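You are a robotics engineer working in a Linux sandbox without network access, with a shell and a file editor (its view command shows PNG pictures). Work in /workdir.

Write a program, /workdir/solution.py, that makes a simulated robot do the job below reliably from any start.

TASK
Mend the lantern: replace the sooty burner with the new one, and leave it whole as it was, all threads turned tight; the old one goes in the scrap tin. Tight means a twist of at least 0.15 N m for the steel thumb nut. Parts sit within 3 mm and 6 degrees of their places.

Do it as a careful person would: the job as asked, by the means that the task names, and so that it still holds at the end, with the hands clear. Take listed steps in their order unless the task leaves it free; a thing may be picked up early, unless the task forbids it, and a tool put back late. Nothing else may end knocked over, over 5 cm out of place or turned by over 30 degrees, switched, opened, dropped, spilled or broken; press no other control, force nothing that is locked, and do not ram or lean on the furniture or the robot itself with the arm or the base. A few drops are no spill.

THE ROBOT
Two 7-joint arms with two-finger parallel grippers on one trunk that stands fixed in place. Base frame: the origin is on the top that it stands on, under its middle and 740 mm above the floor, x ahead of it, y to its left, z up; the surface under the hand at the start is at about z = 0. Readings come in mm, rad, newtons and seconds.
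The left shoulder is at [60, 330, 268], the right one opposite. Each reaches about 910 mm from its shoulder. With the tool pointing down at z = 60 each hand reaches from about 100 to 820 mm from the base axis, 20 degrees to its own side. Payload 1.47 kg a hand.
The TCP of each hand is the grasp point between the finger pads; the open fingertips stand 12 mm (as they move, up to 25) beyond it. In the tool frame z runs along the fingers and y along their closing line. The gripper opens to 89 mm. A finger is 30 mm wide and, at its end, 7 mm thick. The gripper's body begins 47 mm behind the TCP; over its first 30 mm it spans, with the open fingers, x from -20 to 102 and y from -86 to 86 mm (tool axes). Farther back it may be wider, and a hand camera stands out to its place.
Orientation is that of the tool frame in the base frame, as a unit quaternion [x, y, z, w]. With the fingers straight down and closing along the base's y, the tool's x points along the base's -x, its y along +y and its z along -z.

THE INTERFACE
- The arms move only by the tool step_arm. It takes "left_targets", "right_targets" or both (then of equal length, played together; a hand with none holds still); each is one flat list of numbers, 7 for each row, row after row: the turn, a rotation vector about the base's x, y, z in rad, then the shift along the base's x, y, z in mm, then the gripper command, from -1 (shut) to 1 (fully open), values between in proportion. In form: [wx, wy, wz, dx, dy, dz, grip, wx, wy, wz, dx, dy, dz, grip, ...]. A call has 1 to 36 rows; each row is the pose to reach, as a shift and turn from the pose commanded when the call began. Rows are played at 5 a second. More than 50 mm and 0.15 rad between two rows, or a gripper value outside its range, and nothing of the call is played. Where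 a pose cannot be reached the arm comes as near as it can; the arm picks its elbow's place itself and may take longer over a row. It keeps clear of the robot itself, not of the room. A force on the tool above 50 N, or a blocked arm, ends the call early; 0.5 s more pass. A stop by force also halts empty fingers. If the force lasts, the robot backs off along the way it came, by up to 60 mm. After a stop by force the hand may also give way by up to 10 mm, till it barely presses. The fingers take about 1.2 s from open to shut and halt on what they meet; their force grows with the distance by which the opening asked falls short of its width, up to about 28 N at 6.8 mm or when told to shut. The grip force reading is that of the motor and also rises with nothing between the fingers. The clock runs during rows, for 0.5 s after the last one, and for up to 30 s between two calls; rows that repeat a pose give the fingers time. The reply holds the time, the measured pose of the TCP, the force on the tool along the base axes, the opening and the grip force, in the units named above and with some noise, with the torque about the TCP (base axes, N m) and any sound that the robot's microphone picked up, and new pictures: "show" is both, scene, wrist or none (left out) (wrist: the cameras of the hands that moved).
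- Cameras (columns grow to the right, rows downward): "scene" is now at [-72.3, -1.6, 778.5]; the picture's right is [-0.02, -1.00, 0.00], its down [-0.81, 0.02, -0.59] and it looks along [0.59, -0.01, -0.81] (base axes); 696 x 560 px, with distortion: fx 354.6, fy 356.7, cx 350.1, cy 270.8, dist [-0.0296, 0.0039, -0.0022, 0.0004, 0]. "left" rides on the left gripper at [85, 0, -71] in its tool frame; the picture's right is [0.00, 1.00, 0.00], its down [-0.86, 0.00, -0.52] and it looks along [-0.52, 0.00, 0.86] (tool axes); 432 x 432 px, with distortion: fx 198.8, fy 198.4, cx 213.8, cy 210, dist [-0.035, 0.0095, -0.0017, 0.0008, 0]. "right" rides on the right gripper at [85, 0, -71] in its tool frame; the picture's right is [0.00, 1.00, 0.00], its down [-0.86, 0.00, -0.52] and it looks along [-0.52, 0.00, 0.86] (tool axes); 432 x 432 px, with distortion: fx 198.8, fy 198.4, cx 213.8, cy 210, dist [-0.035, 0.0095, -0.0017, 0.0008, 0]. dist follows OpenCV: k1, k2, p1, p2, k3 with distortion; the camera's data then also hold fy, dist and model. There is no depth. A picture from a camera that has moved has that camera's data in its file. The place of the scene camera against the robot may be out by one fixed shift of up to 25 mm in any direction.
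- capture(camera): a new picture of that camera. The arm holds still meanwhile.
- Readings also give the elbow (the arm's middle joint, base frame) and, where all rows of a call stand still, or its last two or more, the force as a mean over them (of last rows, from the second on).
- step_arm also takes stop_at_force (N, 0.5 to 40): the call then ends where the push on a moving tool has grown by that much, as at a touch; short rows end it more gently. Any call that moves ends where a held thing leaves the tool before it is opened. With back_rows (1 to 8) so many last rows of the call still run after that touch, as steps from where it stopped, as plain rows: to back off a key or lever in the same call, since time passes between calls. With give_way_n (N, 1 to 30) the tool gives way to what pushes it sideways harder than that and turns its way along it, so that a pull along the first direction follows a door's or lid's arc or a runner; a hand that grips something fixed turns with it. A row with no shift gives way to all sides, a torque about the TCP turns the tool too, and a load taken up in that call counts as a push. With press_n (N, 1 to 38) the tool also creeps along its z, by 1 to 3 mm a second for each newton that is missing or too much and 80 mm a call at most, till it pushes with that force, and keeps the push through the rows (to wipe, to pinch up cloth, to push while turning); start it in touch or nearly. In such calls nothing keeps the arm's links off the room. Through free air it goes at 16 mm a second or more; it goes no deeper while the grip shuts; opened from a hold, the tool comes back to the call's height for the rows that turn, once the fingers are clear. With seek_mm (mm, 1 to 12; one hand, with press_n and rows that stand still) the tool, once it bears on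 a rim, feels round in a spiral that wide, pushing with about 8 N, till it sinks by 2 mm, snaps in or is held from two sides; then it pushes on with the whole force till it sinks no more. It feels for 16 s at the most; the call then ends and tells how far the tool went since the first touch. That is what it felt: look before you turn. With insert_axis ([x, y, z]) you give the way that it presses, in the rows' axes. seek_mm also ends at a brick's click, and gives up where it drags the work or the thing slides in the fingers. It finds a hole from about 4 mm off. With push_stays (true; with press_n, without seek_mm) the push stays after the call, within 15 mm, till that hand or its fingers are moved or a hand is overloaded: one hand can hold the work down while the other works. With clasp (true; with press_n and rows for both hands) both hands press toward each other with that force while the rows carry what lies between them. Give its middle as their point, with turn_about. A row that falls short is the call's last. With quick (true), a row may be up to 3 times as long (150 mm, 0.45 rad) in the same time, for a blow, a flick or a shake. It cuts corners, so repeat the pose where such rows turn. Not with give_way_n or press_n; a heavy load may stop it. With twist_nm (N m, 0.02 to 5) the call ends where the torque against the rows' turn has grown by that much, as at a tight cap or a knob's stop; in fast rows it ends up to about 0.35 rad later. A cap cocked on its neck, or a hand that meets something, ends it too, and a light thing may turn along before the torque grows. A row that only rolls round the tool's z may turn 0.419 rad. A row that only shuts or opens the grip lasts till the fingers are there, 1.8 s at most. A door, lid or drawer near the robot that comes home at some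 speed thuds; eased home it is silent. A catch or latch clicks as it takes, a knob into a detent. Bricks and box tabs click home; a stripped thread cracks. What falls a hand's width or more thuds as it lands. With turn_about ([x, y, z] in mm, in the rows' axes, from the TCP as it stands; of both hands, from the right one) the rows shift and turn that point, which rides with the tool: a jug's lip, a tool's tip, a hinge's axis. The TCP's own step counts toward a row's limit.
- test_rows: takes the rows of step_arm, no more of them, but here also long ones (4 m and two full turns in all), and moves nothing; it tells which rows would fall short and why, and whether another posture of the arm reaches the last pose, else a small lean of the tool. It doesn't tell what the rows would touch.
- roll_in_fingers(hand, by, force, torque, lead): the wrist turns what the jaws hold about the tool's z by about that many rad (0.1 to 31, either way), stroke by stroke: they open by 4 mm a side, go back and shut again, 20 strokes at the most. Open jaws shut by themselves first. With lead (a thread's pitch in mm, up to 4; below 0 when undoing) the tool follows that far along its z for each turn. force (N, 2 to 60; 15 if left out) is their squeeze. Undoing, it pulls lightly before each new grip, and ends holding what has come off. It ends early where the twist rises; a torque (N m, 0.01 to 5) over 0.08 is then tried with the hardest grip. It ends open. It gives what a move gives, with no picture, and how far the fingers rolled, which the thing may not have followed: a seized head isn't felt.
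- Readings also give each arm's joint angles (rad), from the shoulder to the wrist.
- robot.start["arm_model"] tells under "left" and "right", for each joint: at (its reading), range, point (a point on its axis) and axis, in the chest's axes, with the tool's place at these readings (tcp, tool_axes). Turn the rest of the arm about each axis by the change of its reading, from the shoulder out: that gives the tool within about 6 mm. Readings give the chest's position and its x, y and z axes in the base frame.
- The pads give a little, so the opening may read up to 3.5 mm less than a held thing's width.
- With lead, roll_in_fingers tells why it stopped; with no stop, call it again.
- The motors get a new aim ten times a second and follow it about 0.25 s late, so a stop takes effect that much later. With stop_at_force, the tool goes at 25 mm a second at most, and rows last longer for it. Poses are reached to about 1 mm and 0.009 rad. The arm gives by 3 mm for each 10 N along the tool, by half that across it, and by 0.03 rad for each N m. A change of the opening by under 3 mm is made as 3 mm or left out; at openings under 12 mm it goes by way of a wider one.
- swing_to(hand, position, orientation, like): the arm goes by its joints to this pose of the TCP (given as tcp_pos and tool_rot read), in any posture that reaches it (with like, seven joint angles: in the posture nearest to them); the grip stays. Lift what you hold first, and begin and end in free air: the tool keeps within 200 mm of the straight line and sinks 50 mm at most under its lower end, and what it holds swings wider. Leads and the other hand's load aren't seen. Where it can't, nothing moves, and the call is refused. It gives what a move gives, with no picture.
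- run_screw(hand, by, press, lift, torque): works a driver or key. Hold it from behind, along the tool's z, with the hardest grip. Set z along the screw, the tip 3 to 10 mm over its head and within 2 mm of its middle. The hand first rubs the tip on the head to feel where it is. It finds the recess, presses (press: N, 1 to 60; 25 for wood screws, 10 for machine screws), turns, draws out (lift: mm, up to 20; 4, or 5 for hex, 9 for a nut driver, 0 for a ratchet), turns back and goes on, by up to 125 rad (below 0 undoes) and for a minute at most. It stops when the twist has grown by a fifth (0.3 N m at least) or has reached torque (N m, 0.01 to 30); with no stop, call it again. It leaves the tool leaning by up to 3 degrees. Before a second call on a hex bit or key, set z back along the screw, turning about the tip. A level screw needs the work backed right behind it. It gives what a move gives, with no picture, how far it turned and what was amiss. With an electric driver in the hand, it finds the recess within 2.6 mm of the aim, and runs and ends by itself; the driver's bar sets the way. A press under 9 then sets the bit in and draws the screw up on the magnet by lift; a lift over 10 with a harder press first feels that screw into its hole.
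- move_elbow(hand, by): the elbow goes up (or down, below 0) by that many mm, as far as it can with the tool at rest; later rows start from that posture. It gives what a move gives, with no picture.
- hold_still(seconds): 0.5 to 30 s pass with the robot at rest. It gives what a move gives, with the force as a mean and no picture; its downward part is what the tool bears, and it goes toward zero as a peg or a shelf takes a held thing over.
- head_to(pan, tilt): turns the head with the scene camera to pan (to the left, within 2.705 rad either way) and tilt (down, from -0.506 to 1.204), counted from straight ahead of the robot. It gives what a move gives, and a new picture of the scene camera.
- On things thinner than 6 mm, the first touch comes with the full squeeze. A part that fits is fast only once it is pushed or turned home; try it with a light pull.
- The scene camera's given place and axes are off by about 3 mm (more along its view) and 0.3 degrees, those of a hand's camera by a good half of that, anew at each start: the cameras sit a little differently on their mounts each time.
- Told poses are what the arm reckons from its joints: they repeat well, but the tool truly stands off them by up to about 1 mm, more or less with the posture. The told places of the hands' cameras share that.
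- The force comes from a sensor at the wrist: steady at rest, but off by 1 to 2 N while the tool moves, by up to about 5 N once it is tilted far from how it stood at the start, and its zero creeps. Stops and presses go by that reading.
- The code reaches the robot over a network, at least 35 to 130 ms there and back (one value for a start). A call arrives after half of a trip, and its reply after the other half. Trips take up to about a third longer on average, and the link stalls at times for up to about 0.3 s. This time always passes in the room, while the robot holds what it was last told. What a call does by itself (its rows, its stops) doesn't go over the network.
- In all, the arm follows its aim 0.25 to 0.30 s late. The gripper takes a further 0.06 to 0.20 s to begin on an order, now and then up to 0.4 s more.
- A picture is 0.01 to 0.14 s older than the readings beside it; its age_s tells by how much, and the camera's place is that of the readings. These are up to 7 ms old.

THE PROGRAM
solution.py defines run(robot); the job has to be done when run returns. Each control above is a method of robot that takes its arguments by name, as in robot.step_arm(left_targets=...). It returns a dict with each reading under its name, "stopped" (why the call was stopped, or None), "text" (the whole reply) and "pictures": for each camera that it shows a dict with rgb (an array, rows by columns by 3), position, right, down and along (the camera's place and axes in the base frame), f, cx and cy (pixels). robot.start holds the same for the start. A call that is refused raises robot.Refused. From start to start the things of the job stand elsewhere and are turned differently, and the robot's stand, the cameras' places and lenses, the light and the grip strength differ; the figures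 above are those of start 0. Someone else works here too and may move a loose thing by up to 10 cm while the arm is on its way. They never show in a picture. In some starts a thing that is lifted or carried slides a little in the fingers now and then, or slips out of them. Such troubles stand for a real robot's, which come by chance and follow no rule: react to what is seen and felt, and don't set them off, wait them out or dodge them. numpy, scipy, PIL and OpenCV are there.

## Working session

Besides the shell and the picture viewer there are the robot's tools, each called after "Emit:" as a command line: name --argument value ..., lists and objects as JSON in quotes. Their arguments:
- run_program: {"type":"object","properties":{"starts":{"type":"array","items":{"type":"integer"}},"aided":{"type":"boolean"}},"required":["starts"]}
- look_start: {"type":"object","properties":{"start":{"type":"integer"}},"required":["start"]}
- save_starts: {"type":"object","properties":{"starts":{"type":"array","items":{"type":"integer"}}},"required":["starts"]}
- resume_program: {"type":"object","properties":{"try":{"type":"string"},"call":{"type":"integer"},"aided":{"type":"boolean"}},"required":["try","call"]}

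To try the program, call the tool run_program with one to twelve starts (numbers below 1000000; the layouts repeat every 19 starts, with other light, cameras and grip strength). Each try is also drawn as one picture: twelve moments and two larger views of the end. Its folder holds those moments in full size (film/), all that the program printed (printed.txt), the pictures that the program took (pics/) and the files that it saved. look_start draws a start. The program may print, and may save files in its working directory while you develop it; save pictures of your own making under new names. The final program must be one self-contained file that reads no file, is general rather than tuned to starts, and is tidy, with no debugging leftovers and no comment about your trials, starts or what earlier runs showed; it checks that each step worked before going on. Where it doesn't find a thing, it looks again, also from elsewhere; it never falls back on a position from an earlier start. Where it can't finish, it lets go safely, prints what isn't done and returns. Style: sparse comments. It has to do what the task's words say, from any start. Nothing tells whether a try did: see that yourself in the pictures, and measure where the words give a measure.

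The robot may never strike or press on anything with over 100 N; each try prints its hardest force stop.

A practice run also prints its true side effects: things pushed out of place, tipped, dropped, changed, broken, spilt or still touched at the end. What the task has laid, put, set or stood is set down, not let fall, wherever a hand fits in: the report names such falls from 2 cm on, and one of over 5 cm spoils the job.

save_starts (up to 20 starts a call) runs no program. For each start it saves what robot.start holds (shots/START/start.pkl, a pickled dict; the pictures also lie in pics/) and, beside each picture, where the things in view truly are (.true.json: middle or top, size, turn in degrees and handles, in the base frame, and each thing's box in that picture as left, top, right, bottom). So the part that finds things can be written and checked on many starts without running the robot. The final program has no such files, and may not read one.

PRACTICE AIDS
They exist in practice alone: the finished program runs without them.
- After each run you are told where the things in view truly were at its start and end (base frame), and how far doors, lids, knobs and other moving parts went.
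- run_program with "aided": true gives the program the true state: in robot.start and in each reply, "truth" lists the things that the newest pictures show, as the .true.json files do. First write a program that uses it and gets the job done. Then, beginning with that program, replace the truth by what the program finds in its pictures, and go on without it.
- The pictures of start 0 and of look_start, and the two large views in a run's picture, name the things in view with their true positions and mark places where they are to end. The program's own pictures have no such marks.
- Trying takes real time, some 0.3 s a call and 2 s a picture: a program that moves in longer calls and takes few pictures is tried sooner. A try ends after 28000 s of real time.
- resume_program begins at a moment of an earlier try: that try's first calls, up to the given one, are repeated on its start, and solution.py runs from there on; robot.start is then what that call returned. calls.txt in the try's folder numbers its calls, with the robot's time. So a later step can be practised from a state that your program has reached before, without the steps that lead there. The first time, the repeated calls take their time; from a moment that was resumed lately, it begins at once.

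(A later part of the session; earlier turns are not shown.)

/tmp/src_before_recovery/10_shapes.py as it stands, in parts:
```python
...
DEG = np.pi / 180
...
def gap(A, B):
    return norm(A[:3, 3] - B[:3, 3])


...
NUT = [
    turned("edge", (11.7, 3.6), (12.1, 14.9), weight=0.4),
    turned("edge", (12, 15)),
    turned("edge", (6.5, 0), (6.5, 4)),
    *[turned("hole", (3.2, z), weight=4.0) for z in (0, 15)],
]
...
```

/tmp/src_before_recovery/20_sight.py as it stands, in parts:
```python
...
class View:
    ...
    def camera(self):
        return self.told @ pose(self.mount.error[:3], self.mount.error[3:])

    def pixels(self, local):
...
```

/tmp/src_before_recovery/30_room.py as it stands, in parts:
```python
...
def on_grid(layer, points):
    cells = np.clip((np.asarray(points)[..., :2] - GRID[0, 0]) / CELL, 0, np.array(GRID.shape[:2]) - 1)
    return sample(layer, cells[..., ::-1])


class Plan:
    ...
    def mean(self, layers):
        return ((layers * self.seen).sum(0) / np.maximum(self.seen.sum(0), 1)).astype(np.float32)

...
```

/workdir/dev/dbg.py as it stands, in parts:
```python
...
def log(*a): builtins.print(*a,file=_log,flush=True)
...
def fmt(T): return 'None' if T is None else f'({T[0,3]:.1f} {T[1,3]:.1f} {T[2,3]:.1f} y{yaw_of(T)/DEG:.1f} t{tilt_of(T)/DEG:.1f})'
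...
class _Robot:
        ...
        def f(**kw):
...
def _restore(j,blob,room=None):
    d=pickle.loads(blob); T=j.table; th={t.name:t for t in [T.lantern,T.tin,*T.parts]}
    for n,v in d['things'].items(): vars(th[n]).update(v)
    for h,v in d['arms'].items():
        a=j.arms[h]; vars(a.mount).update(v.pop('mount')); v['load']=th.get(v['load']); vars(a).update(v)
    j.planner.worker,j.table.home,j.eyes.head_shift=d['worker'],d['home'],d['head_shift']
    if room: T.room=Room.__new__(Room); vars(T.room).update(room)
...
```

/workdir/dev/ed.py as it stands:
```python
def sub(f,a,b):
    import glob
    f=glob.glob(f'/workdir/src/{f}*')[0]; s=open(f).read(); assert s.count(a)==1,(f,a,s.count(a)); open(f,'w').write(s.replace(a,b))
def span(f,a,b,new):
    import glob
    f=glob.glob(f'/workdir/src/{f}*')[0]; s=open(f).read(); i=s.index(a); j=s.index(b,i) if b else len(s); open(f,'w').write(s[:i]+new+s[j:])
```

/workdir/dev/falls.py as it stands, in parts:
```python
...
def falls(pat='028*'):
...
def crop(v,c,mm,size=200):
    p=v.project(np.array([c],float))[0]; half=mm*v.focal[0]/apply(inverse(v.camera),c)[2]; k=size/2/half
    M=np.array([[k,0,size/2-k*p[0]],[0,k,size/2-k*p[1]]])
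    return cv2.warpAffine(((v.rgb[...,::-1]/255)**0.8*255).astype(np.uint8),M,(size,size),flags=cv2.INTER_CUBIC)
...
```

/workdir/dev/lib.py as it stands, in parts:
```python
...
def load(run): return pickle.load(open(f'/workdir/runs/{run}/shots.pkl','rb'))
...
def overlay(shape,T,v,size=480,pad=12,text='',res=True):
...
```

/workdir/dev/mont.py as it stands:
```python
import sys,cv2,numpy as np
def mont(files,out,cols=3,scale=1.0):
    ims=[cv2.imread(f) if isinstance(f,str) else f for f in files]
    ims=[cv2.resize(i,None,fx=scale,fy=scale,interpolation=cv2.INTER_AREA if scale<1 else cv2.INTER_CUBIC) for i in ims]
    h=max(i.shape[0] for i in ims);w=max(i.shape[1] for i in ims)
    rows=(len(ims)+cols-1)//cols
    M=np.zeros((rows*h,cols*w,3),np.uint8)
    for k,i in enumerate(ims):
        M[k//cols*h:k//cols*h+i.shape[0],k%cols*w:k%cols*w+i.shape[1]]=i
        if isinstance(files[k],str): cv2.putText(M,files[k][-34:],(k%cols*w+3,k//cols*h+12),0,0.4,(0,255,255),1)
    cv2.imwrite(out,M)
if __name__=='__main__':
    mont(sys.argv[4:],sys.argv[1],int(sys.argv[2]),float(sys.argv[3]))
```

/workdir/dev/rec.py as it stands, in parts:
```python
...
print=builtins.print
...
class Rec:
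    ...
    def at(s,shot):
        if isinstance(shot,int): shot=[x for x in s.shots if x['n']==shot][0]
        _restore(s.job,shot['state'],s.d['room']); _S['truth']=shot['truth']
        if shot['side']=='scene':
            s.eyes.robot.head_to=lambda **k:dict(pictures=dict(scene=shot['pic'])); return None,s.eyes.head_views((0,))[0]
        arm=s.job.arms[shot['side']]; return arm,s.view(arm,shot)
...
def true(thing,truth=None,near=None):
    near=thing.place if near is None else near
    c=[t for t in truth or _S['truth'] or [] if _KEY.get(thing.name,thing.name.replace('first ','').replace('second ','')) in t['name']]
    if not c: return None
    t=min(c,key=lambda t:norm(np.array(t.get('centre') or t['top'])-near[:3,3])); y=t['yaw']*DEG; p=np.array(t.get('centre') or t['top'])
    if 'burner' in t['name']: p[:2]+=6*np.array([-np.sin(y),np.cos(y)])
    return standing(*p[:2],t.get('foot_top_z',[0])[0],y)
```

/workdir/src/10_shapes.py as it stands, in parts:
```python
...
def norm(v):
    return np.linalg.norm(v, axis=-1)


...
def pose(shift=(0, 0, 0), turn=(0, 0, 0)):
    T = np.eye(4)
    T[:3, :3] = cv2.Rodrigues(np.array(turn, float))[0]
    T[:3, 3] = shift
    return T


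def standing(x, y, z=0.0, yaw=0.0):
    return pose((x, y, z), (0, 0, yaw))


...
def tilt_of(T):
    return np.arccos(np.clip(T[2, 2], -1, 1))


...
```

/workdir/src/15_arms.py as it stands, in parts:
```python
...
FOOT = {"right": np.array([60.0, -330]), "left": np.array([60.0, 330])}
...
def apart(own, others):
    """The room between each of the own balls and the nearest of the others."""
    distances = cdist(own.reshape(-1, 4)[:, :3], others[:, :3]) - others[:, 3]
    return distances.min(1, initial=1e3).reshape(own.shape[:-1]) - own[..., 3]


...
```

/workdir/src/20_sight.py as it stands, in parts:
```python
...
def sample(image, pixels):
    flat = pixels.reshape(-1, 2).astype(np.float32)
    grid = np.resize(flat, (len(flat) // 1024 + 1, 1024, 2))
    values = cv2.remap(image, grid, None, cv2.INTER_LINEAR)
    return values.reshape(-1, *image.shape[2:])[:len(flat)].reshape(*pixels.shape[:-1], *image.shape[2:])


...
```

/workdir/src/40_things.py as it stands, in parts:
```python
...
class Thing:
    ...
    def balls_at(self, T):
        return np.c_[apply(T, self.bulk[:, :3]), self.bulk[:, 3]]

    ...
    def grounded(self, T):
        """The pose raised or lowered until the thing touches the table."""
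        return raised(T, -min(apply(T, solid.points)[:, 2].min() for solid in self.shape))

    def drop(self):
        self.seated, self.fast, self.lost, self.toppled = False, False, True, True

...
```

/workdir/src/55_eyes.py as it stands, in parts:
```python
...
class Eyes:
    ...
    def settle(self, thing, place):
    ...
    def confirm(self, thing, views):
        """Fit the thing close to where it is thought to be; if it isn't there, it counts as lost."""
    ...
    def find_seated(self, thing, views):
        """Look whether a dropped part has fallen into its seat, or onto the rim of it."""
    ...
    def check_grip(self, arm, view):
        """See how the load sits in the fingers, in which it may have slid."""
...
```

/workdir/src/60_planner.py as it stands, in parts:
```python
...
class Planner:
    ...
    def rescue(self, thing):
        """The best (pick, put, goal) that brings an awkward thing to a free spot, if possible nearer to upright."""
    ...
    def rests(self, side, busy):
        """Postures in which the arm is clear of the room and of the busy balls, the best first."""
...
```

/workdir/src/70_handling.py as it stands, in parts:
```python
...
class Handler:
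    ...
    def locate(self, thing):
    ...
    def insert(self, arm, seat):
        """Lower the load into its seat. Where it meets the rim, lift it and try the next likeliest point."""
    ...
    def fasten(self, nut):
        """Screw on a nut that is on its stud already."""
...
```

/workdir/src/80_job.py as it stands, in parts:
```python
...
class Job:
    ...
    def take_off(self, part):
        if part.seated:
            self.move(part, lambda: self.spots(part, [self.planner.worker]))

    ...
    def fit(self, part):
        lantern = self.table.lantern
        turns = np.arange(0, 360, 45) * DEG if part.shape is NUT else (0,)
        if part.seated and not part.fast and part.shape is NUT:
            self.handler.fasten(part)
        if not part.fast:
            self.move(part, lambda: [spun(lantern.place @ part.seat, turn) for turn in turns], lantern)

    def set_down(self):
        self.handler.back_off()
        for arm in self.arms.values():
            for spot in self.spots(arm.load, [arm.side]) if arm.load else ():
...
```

```bash
cd /workdir/dev && cat > u3.py <<'E'
from falls import *
import rec
for R,th,shots,tr,frm in falls():
    V=[R.at(s) for s in shots]; V=[(s,v) for s,(a,v) in zip(shots,V) if a]
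    far=[v for s,v in V if abs(v.camera[2,3]-360)<6]
    if norm((frm-R.T.lantern.place@th.seat)[:2,3])>170: continue
    th.drop(); th.place=frm
    try: R.eyes.confirm(R.T.lantern,far)
    except Trouble as e: print(e)
    q=[]; f=Eyes.fit
    def spy(*a): r=f(*a); q.append(round(float(r[1]),2)); return r
    Eyes.fit=spy; r=R.eyes.find_seated(th,far); Eyes.fit=f
    print(R.name[-3:],th.name[:6],'t',tr['tilt'],'z',tr['foot_top_z'][0],'yaw',tr['yaw'],len(far),r,q,fmt(th.place) if r else '')
E
cat > u4.py <<'E'
from rec import *
import collections
D=collections.defaultdict(list)
for run in sorted(glob.glob('/workdir/runs/027*')):
    R=Rec(run.split('/')[-1]); L=open(run+'/log.txt').read().split('\n')
    for i,l in enumerate(L):
        if ' capture ' not in l: continue
        n=int(l.split()[0])
        for m in L[i+1:i+4]:
            if not m.startswith('  '): break
            if not ('sooty' in m or 'nut' in m): continue
            arm,v=R.at(n); th=[t for t in R.T.parts if t.name in m][0]; tr=true(th)
            if tr is None or gap(tr,th.place)>8: continue
            q=[]; f=refine
            def spy(*a,**k): r=f(*a,**k); q.append(float(r[1])); return r
            rec=sys.modules['rec']; rec.refine=spy
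            try:
                if m.startswith('  GRIP'): R.eyes.check_grip(arm,v); k='grip'
                elif m.startswith('  CONFIRM'):
                    k='seated' if th.seated else 'loose'
                    if th.seated: R.eyes.confirm(R.T.lantern,[v])
                    R.eyes.confirm(th,[v])
                else: k=None
            except Trouble as e: print(run[-3:],n,e)
            rec.refine=f
            if k:
                old=float(m.split(' q')[-1][:4]); e=[float(x) for x in m.split('err(')[1].split()[:3]]
                D[th.name[-6:],k].append((q[-1],old,norm((th.place-tr)[:2,3]),norm(e[:2]),abs((th.place-tr)[2,3]),abs(e[2])))
for k,v in D.items(): v=np.array(v); print(k,len(v),'minq new/old',v[:,:2].min(0),'mean',v.mean(0),'max',v[:,2:].max(0))
E
(python u3.py > /tmp/a.txt 2>&1 & python u4.py > /tmp/b.txt 2>&1; wait); cat /tmp/a.txt /tmp/b.txt
```

```text
190 first  t 90 z 151.0 yaw -52.0 3 False [0.31, 0.35] 
195 second t 0 z 0.0 yaw -154.0 3 False [0.26, 0.23] 
195 globe t 0 z 0.0 yaw -112.0 3 False [0.19, 0.16] 
195 sooty  t 139 z -30.0 yaw -52.0 3 False [0.11, 0.16] 
195 new bu t 0 z 36.0 yaw -89.0 3 True [0.89, 0.71] (235.7 123.6 36.0 y-98.2 t0.0)
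197 first  t 90 z -5.0 yaw 111.0 3 False [0.26, 0.29] 
197 second t 90 z -5.0 yaw -159.0 3 False [0.25, 0.24] 
197 hood t 0 z 144.0 yaw -158.0 3 True [0.77, 0.25] (590.7 -51.8 144.0 y-158.0 t0.0)
197 globe t 103 z -22.0 yaw -127.0 3 False [0.19, 0.22] 
197 sooty  t 139 z -30.0 yaw 67.0 3 False [0.27, 0.34] 
200 first  t 90 z -5.0 yaw 87.0 3 False [0.24, 0.27] 
200 second t 180 z 0.0 yaw 64.0 3 False [0.3, 0.27] 
200 hood t 0 z 144.0 yaw -167.0 3 True [0.74, 0.31] (354.7 71.1 144.0 y-167.3 t0.0)
200 new bu t 0 z 36.0 yaw 162.0 3 True [0.91, 0.87] (355.3 71.5 36.0 y164.0 t0.0)
204 first  t 90 z -5.0 yaw 120.0 3 False [0.24, 0.33] 
204 second t 90 z -5.0 yaw 69.0 2 False [0.3, 0.29] 
204 hood t 0 z 0.0 yaw -94.0 3 False [0.21, 0.13] 
204 new bu t 0 z 0.0 yaw 143.0 3 False [0.27, 0.23] 
205 second t 168 z -1.0 yaw 86.0 3 False [0.34, 0.34] 
205 new bu t 64 z 19.0 yaw 65.0 3 False [0.38, 0.32] 
206 first  t 90 z -5.0 yaw 120.0 3 False [0.4, 0.29] 
206 second t 0 z 162.0 yaw -167.0 3 True [0.91, 0.66] (646.2 81.7 161.8 y174.4 t0.0)
206 new bu t 0 z 140.0 yaw -135.0 3 False [0.08, 0.08] 
207 first  t 90 z -5.0 yaw -2.0 3 False [0.3, 0.29] 
209 second t 0 z 162.0 yaw -124.0 1 False [0.31, 0.3] 
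211 second t 0 z 162.0 yaw -94.0 3 True [0.95, 0.87] (656.8 93.6 161.8 y-130.5 t0.0)
('mb nut', 'seated') 43 minq new/old [0.85 0.86] mean [0.92 0.94 0.95 0.96 0.   0.  ] max [1.93 1.88 0.   0.  ]
('mb nut', 'grip') 130 minq new/old [0. 0.] mean [0.86 0.89 0.93 0.92 0.43 0.45] max [2.56 2.48 2.42 2.4 ]
('mb nut', 'loose') 48 minq new/old [0.6  0.53] mean [0.85 0.9  0.97 0.9  0.   0.  ] max [2.6  2.41 0.   0.  ]
('burner', 'seated') 12 minq new/old [0.55 0.55] mean [0.71 0.71 1.25 1.26 0.   0.  ] max [2.72 2.77 0.   0.  ]
('burner', 'grip') 12 minq new/old [0.76 0.73] mean [0.88 0.86 0.83 0.85 0.36 0.36] max [1.3  1.34 1.5  1.5 ]
('burner', 'loose') 13 minq new/old [0.61 0.61] mean [0.82 0.81 0.94 0.94 0.   0.  ] max [1.52 1.55 0.   0.  ]
```

```bash
cd /workdir/dev && cat > /tmp/x.py <<'E'
import sys; sys.path.insert(0,'/workdir/dev')
from falls import *
ims=[]
for R,th,shots,tr,frm in falls('028*195'):
    if th is not R.T.new: continue
    V=[R.at(s) for s in shots]; V=[(s,v) for s,(a,v) in zip(shots,V) if a]
    print([[ (t['yaw'],t['centre']) for t in s['truth'] if 'new' in t['name']] for s,v in V])
    far=[v for s,v in V if abs(v.camera[2,3]-360)<6]
    th.drop(); th.place=frm; R.eyes.confirm(R.T.lantern,far); R.eyes.find_seated(th,far)
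    ims+=[overlay(th.shape,th.place,v,260) for s,v in V]
for R,th,shots,tr,frm in list(falls('028*190'))[:1]+list(falls('028*205'))[-1:]:
    V=[R.at(s) for s in shots]; ims+=([crop(v,tr['centre'],80,260) for a,v in V if a]*2)[:6]
mont(ims,'/tmp/oo.png',6)
E
python /tmp/x.py
```

```text
[[(-89.0, [230.0, 123.0, 57.0])], [(-89.0, [230.0, 123.0, 57.0])], [(-89.0, [230.0, 123.0, 57.0])], [(-89.0, [230.0, 123.0, 57.0])], [(-89.0, [230.0, 123.0, 57.0])], [(-89.0, [230.0, 123.0, 57.0])]]
```

View /tmp/oo.png

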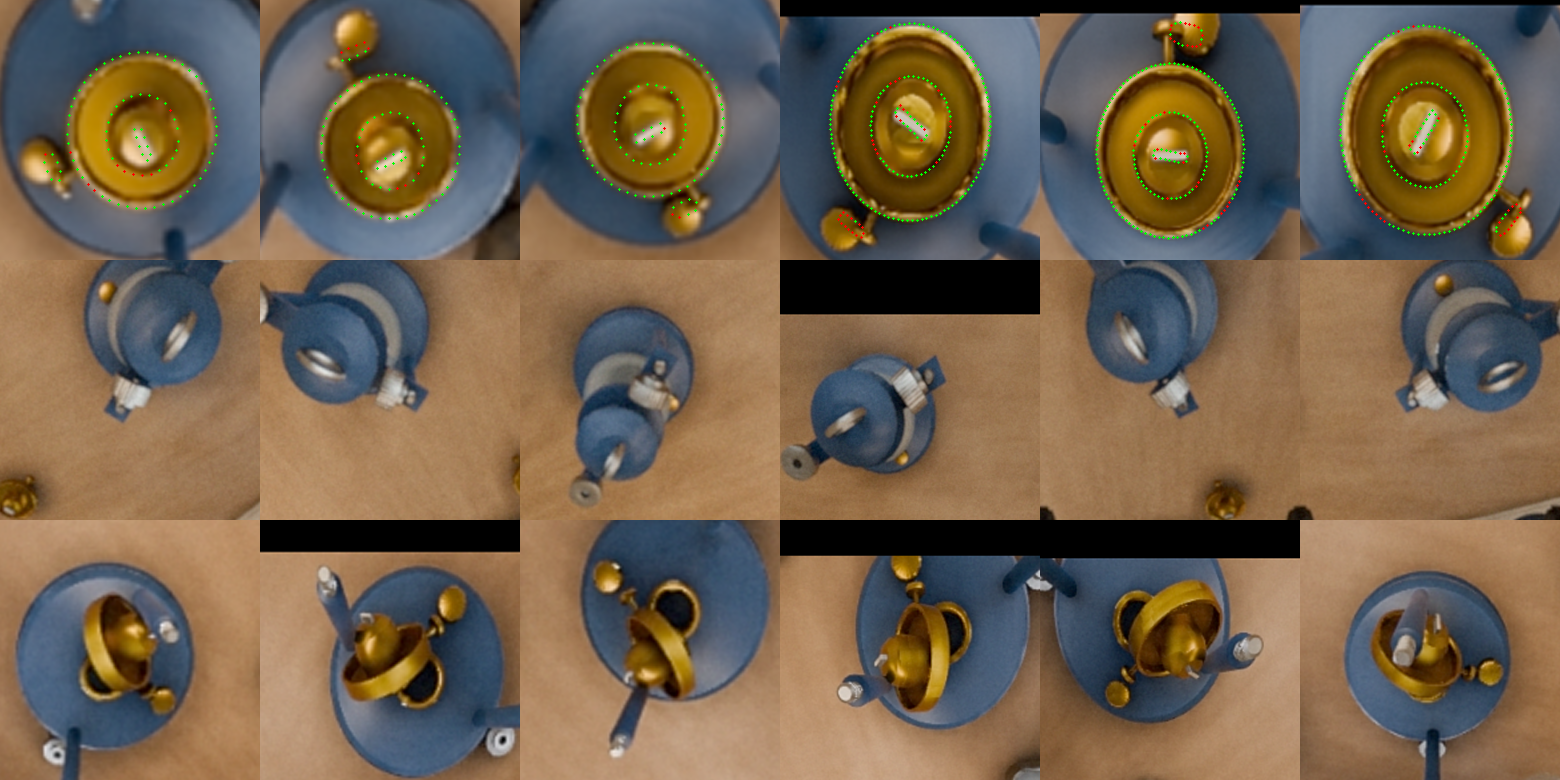

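```bash
cd /workdir/dev && python - <<'E'
from ed import *
sub('80','''            self.handler.fasten(part)
        if not part.fast:
''','''            self.handler.fasten(part)
        elif part.seated and not part.fast:
            self.take_off(part)
            part.lost = True
            self.handler.locate(part)
        if not part.fast:
''')
E
cat > u5.py <<'E'
from rec import *
rng=np.random.default_rng(int(sys.argv[2]))
for run in sorted(glob.glob('/workdir/runs/027*'))[:11]:
    R=Rec(run.split('/')[-1]); P=R.job.planner
    for rep in range(4):
        key={'n':('take off the hood','fit the first thumb nut'),'b':('fit the new burner',)*2,'h':('take off the globe',)*2}[sys.argv[1]][rep%2]
        st=[s for n,s in R.d['states'].values() if n==key]
        if not st: continue
        _restore(R.job,st[0],R.d['room']); th={'n':R.T.nuts[0],'b':R.T.new,'h':R.T.hood}[sys.argv[1]]
        tilt,spin=th.rests[rng.choice([1,1,1,2] if th.shape is NUT else [1,2])]
        while 1:
            d=66+th.radius+(0 if rep==0 else rng.exponential(110 if th.shape is NUT else 60)); a=rng.uniform(0,7); p=R.T.lantern.place[:2,3]+d*np.array([np.cos(a),np.sin(a)])
            B=np.vstack([o.balls_at(o.place) for o in R.T.things if o is not th and o not in R.T.assembly])
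            if on_grid(R.T.room.margin,p)>15 and apart(np.array([[*p,12,th.radius]]),B)[0]>0 and min(norm(p-f) for f in [*FOOT.values(),(0,0)])>90: break
        R.eyes.settle(th,th.grounded(standing(*p,0,rng.uniform(0,7))@pose(turn=(tilt*DEG,0,0))@standing(0,0,0,spin*DEG)@pose(-th.bulk[0,:3])))
        t=time.time(); out=[]
        for k in range(4):
            r=P.rescue(th)
            if not r: out.append('NONE'); break
            out.append(f"{r[0].side[0]}{180-tilt_of(r[0].poses[1])/DEG:.0f}>{180-tilt_of(r[1].poses[1])/DEG:.0f}:t{tilt_of(r[2])/DEG:.0f}")
            if tilt_of(r[2])<65*DEG: break
            R.eyes.settle(th,r[2])
        print(run[-3:],tilt,p.round(),'d',round(d),'edge',round(float(on_grid(R.T.room.margin,p))),'free',round(float(on_grid(R.T.room.free,p))),*out,round(time.time()-t),flush=True)
E
(timeout 550 python u5.py n 1 > /tmp/a.txt 2>&1 & timeout 550 python u5.py b 1 > /tmp/b.txt 2>&1; wait); paste /tmp/a.txt /tmp/b.txt | column -t -s$'\t' | cut -c1-170
```

```text
bash: column: command not found
```

```bash
paste /tmp/a.txt /tmp/b.txt | expand -t 76 | cut -c1-170
```

```text
Traceback (most recent call last):                                          Traceback (most recent call last):
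  File "/workdir/dev/u5.py", line 9, in <module>                              File "/workdir/dev/u5.py", line 9, in <module>
    _restore(R.job,st[0],R.d['room']); th={'n':R.T.nuts[0],'b':R.T.new,'h':R.T.hood}[sys.argv[1]]                                                           _restore(R.job
    ^^^^^^^^                                                                    ^^^^^^^^
NameError: name '_restore' is not defined                                   NameError: name '_restore' is not defined
```

```bash
cd /workdir/dev && sed -i 's/^from rec import \*/from rec import *\nfrom rec import _restore/' u5.py && (timeout 550 python u5.py n 1 > /tmp/a.txt 2>&1 & timeout 550 python u5.py b 1 > /tmp/b.txt 2>&1; wait); paste /tmp/a.txt /tmp/b.txt | expand -t 82 | cut -c1-170
```

```text
Traceback (most recent call last):                                                Traceback (most recent call last):
  File "/workdir/dev/u5.py", line 15, in <module>                                   File "/workdir/dev/u5.py", line 15, in <module>
    if on_grid(R.T.room.margin,p)>15 and apart(np.array([[*p,12,th.radius]]),B)[0]>0 and min(norm(p-f) for f in [*FOOT.values(),(0,0)])>90: break                       if
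       ~~~~~~~^^^^^^^^^^^^^^^^^^^                                                        ~~~~~~~^^^^^^^^^^^^^^^^^^^
  File "ALL", line 549, in on_grid                                                  File "ALL", line 549, in on_grid
  File "ALL", line 382, in sample                                                   File "ALL", line 382, in sample
TypeError: reshape() takes exactly 1 argument (0 given)                           TypeError: reshape() takes exactly 1 argument (0 given)
```

```bash
cd /workdir/dev && python - <<'E'
from ed import *
sub('20','.reshape(*pixels.shape[:-1], *image.shape[2:])','.reshape(pixels.shape[:-1] + image.shape[2:])')
E
(timeout 550 python u5.py n 1 > /tmp/a.txt 2>&1 & timeout 550 python u5.py b 1 > /tmp/b.txt 2>&1; wait); paste /tmp/a.txt /tmp/b.txt | expand -t 90 | cut -c1-180
```

```text
191 90 [400. 101.] d 78 edge 424 free 116 NONE 0                                          191 139 [417. 107.] d 95 edge 418 free 112 NONE 0
191 90 [408.  31.] d 91 edge 369 free 62 NONE 0                                           191 139 [418.  25.] d 102 edge 357 free 50 NONE 0
191 90 [371.   4.] d 81 edge 375 free 65 NONE 0                                           191 139 [380.  -9.] d 97 edge 360 free 50 NONE 0
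191 90 [403.   2.] d 103 edge 352 free 42 NONE 0                                          191 139 [407.  -3.] d 109 edge 346 free 36 NONE 0
192 90 [666. 120.] d 78 edge 305 free 301 l30>60:t0 0                                     192 139 [677. 133.] d 95 edge 292 free 316 NONE 0
192 90 [586. 181.] d 129 edge 244 free 347 l30>60:t0 0                                    192 139 [589. 175.] d 123 edge 250 free 341 l20>60:t59 0
192 90 [768. 154.] d 177 edge 271 free 355 l20>20:t90 l30>60:t0 1                         192 139 [745. 138.] d 149 edge 287 free 335 l0>0:t139 l20>60:t59 1
192 90 [456. -67.] d 206 edge 413 free 149 l0>0:t90 l30>60:t0 1                           192 139 [489. -43.] d 165 edge 437 free 147 l0>0:t139 l0>0:t139 l0>0:t139 l0>0:t139 1
194 90 [238. 154.] d 78 edge 437 free 172 NONE 0                                          194 139 [254. 163.] d 95 edge 421 free 156 NONE 0
194 90 [136.  19.] d 104 edge 366 free 284 NONE 0                                         194 139 [133.  14.] d 109 edge 363 free 288 NONE 0
194 90 [435. 192.] d 276 edge 240 free 0 NONE 0                                           194 139 [366. 172.] d 203 edge 309 free 44 NONE 0
194 90 [361. 206.] d 210 edge 314 free 54 r30>60:t0 0                                     194 139 [322. 187.] d 167 edge 353 free 91 r30>60:t49 0
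195 180 [193.  58.] d 78 edge 313 free 258 NONE 0                                         195 139 [185.  44.] d 95 edge 305 free 273 NONE 0
195 180 [104.  65.] d 145 edge 224 free 337 r20>60:t100 r20>60:t20 1                      195 139 [116.  70.] d 131 edge 236 free 324 r30>60:t49 0
195 180 [398.  25.] d 191 edge 388 free 162 r20>60:t100 l20>60:t20 1                      195 139 [338.  24.] d 144 edge 447 free 178 r40>60:t39 0
195 180 [310. 440.] d 325 edge 380 free 136 l20>60:t100 l0>0:t100 l20>60:t20 1            195 139 [262. 237.] d 116 edge 382 free 153 r20>20:t139 r30>60:t49 1
196 90 [270. 133.] d 78 edge 455 free 142 NONE 0                                          196 139 [296.  66.] d 95 edge 439 free 183 NONE 0
196 90 [376.  65.] d 174 edge 359 free 170 r20>60:t10 0                                   196 139 [158. 219.] d 137 edge 342 free 208 r20>60:t59 0
196 90 [189.  13.] d 79 edge 374 free 286 NONE 0                                          196 139 [319.  37.] d 126 edge 416 free 208 r40>60:t39 0
196 90 [525. 250.] d 358 edge 210 free 0 NONE 0                                           196 139 [426. 201.] d 248 edge 309 free 34 NONE 0
197 90 [667. -50.] d 78 edge 430 free 115 NONE 0                                          197 139 [685. -51.] d 95 edge 415 free 110 NONE 0
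197 90 [682. -33.] d 93 edge 418 free 128 NONE 0                                          197 139 [692. -32.] d 103 edge 408 free 128 NONE 0
197 90 [749. -62.] d 161 edge 351 free 103 NONE 0                                         197 139 [730. -61.] d 140 edge 370 free 102 NONE 0
197 180 [ 684. -169.] d 152 edge 311 free 0 NONE 0                                        197 139 [ 674. -156.] d 136 edge 324 free 14 NONE 0
198 180 [308. 649.] d 78 edge 326 free 111 l20>60:t100 l30>60:t10 1                       198 139 [324. 656.] d 95 edge 319 free 96 l20>20:t139 r30>60:t49 1
198 180 [145. 668.] d 106 edge 307 free 278 l20>60:t100 l20>60:t20 1                      198 139 [142. 670.] d 111 edge 305 free 281 l0>0:t139 l20>60:t59 1
199 90 [299. 653.] d 78 edge 217 free 198 l20>60:t10 0                                    198 139 [116. 662.] d 131 edge 313 free 305 l0>0:t139 l0>0:t139 l20>60:t59 1
199 90 [252. 658.] d 81 edge 212 free 245 NONE 0                                          198 139 [131. 636.] d 109 edge 339 free 285 l0>0:t139 l0>0:t139 l20>60:t59 1
199 90 [ 47. 696.] d 255 edge 174 free 458 l30>60:t0 0                                    199 139 [190. 623.] d 95 edge 247 free 300 NONE 0
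199 90 [-20. 615.] d 295 edge 160 free 509 l0>0:t90 l20>60:t10 1                          199 139 [245. 479.] d 105 edge 392 free 229 l0>0:t139 l20>60:t59 1
200 90 [419.  29.] d 78 edge 309 free 142 NONE 0                                          199 139 [304. 729.] d 153 edge 141 free 236 l30>60:t49 0
200 90 [391. 253.] d 184 edge 425 free 219 r30>60:t0 0                                    199 139 [249. 688.] d 112 edge 182 free 255 l0>0:t139 l0>0:t139 l30>60:t49 1
200 90 [445. 124.] d 102 edge 360 free 110 NONE 0                                         200 139 [411.  -4.] d 95 edge 292 free 164 NONE 0
200 90 [251. 131.] d 119 edge 416 free 305 r30>60:t0 0                                    200 139 [253. 130.] d 117 edge 417 free 303 r40>60:t39 0
202 90 [211.  70.] d 78 edge 434 free 230 NONE 0                                          200 139 [289. -23.] d 117 edge 363 free 283 r30>60:t49 0
202 90 [ 430. -288.] d 388 edge 24 free 393 NONE 0                                        200 139 [246. 145.] d 131 edge 401 free 313 r30>60:t49 0
202 90 [382. 164.] d 130 edge 383 free 39 NONE 0                                          202 139 [358. 138.] d 95 edge 380 free 72 NONE 0
202 90 [207. 186.] d 141 edge 389 free 183 r20>60:t10 0                                   202 139 [214. 176.] d 129 edge 402 free 178 r20>60:t59 0
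203 180 [445. 161.] d 78 edge 363 free 142 l20>60:t100 l20>60:t20 1                       202 139 [ 456. -121.] d 254 edge 126 free 221 r20>60:t59 0
203 90 [507. -65.] d 228 edge 297 free 379 l20>60:t10 0                                   202 139 [ 105. -241.] d 363 edge 284 free 499 NONE 0
203 90 [245.  73.] d 141 edge 379 free 289 NONE 0                                         203 139 [290.  89.] d 95 edge 423 free 250 NONE 0
203 180 [402. 416.] d 294 edge 410 free 0 NONE 0                                          203 139 [396. 335.] d 213 edge 415 free 15 NONE 0
                                                                                          203 139 [307. 255.] d 150 edge 438 free 119 l40>60:t39 0
                                                                                          203 139 [479. 295.] d 200 edge 331 free 15 NONE 0
```

```bash
cd /workdir/dev && python - <<'E'
import pickle,glob,json,collections,numpy as np
from mont import mont
import cv2
ims=[]
for i in (1,4,7,12,13,16):
    f=glob.glob(f'/workdir/shots/{i}/pics/*scene.png')+glob.glob(f'/workdir/shots/*{i}/pics/*scene.png')
    ims.append(cv2.resize(cv2.imread(f[0]),None,fx=.75,fy=.75))
mont(ims,'/tmp/oo.png',3)
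D=collections.defaultdict(list)
for f in glob.glob('/workdir/shots/*/pics/*scene*.true.json'):
    j=json.load(open(f)); j=j if isinstance(j,list) else j.get('things',j)
    for t in j: D[t['name']].append(t.get('size'))
for k,v in D.items(): print(k,len(v),v[0])
E
```

```text
lantern base 19 [132.0, 132.0, 167.0]
new burner 19 [58.0, 70.0, 42.0]
lantern globe 19 [76.0, 76.0, 100.0]
lantern hood 19 [124.0, 61.0, 68.0]
steel thumb nut 38 [24.0, 24.0, 15.0]
sooty burner 19 [58.0, 70.0, 42.0]
lan scrap 19 [114.0, 94.0]
lantern leaflet 10 [420.0, 193.0, 265.0]
scrap tin 12 [120.0, 100.0, 28.0]
```

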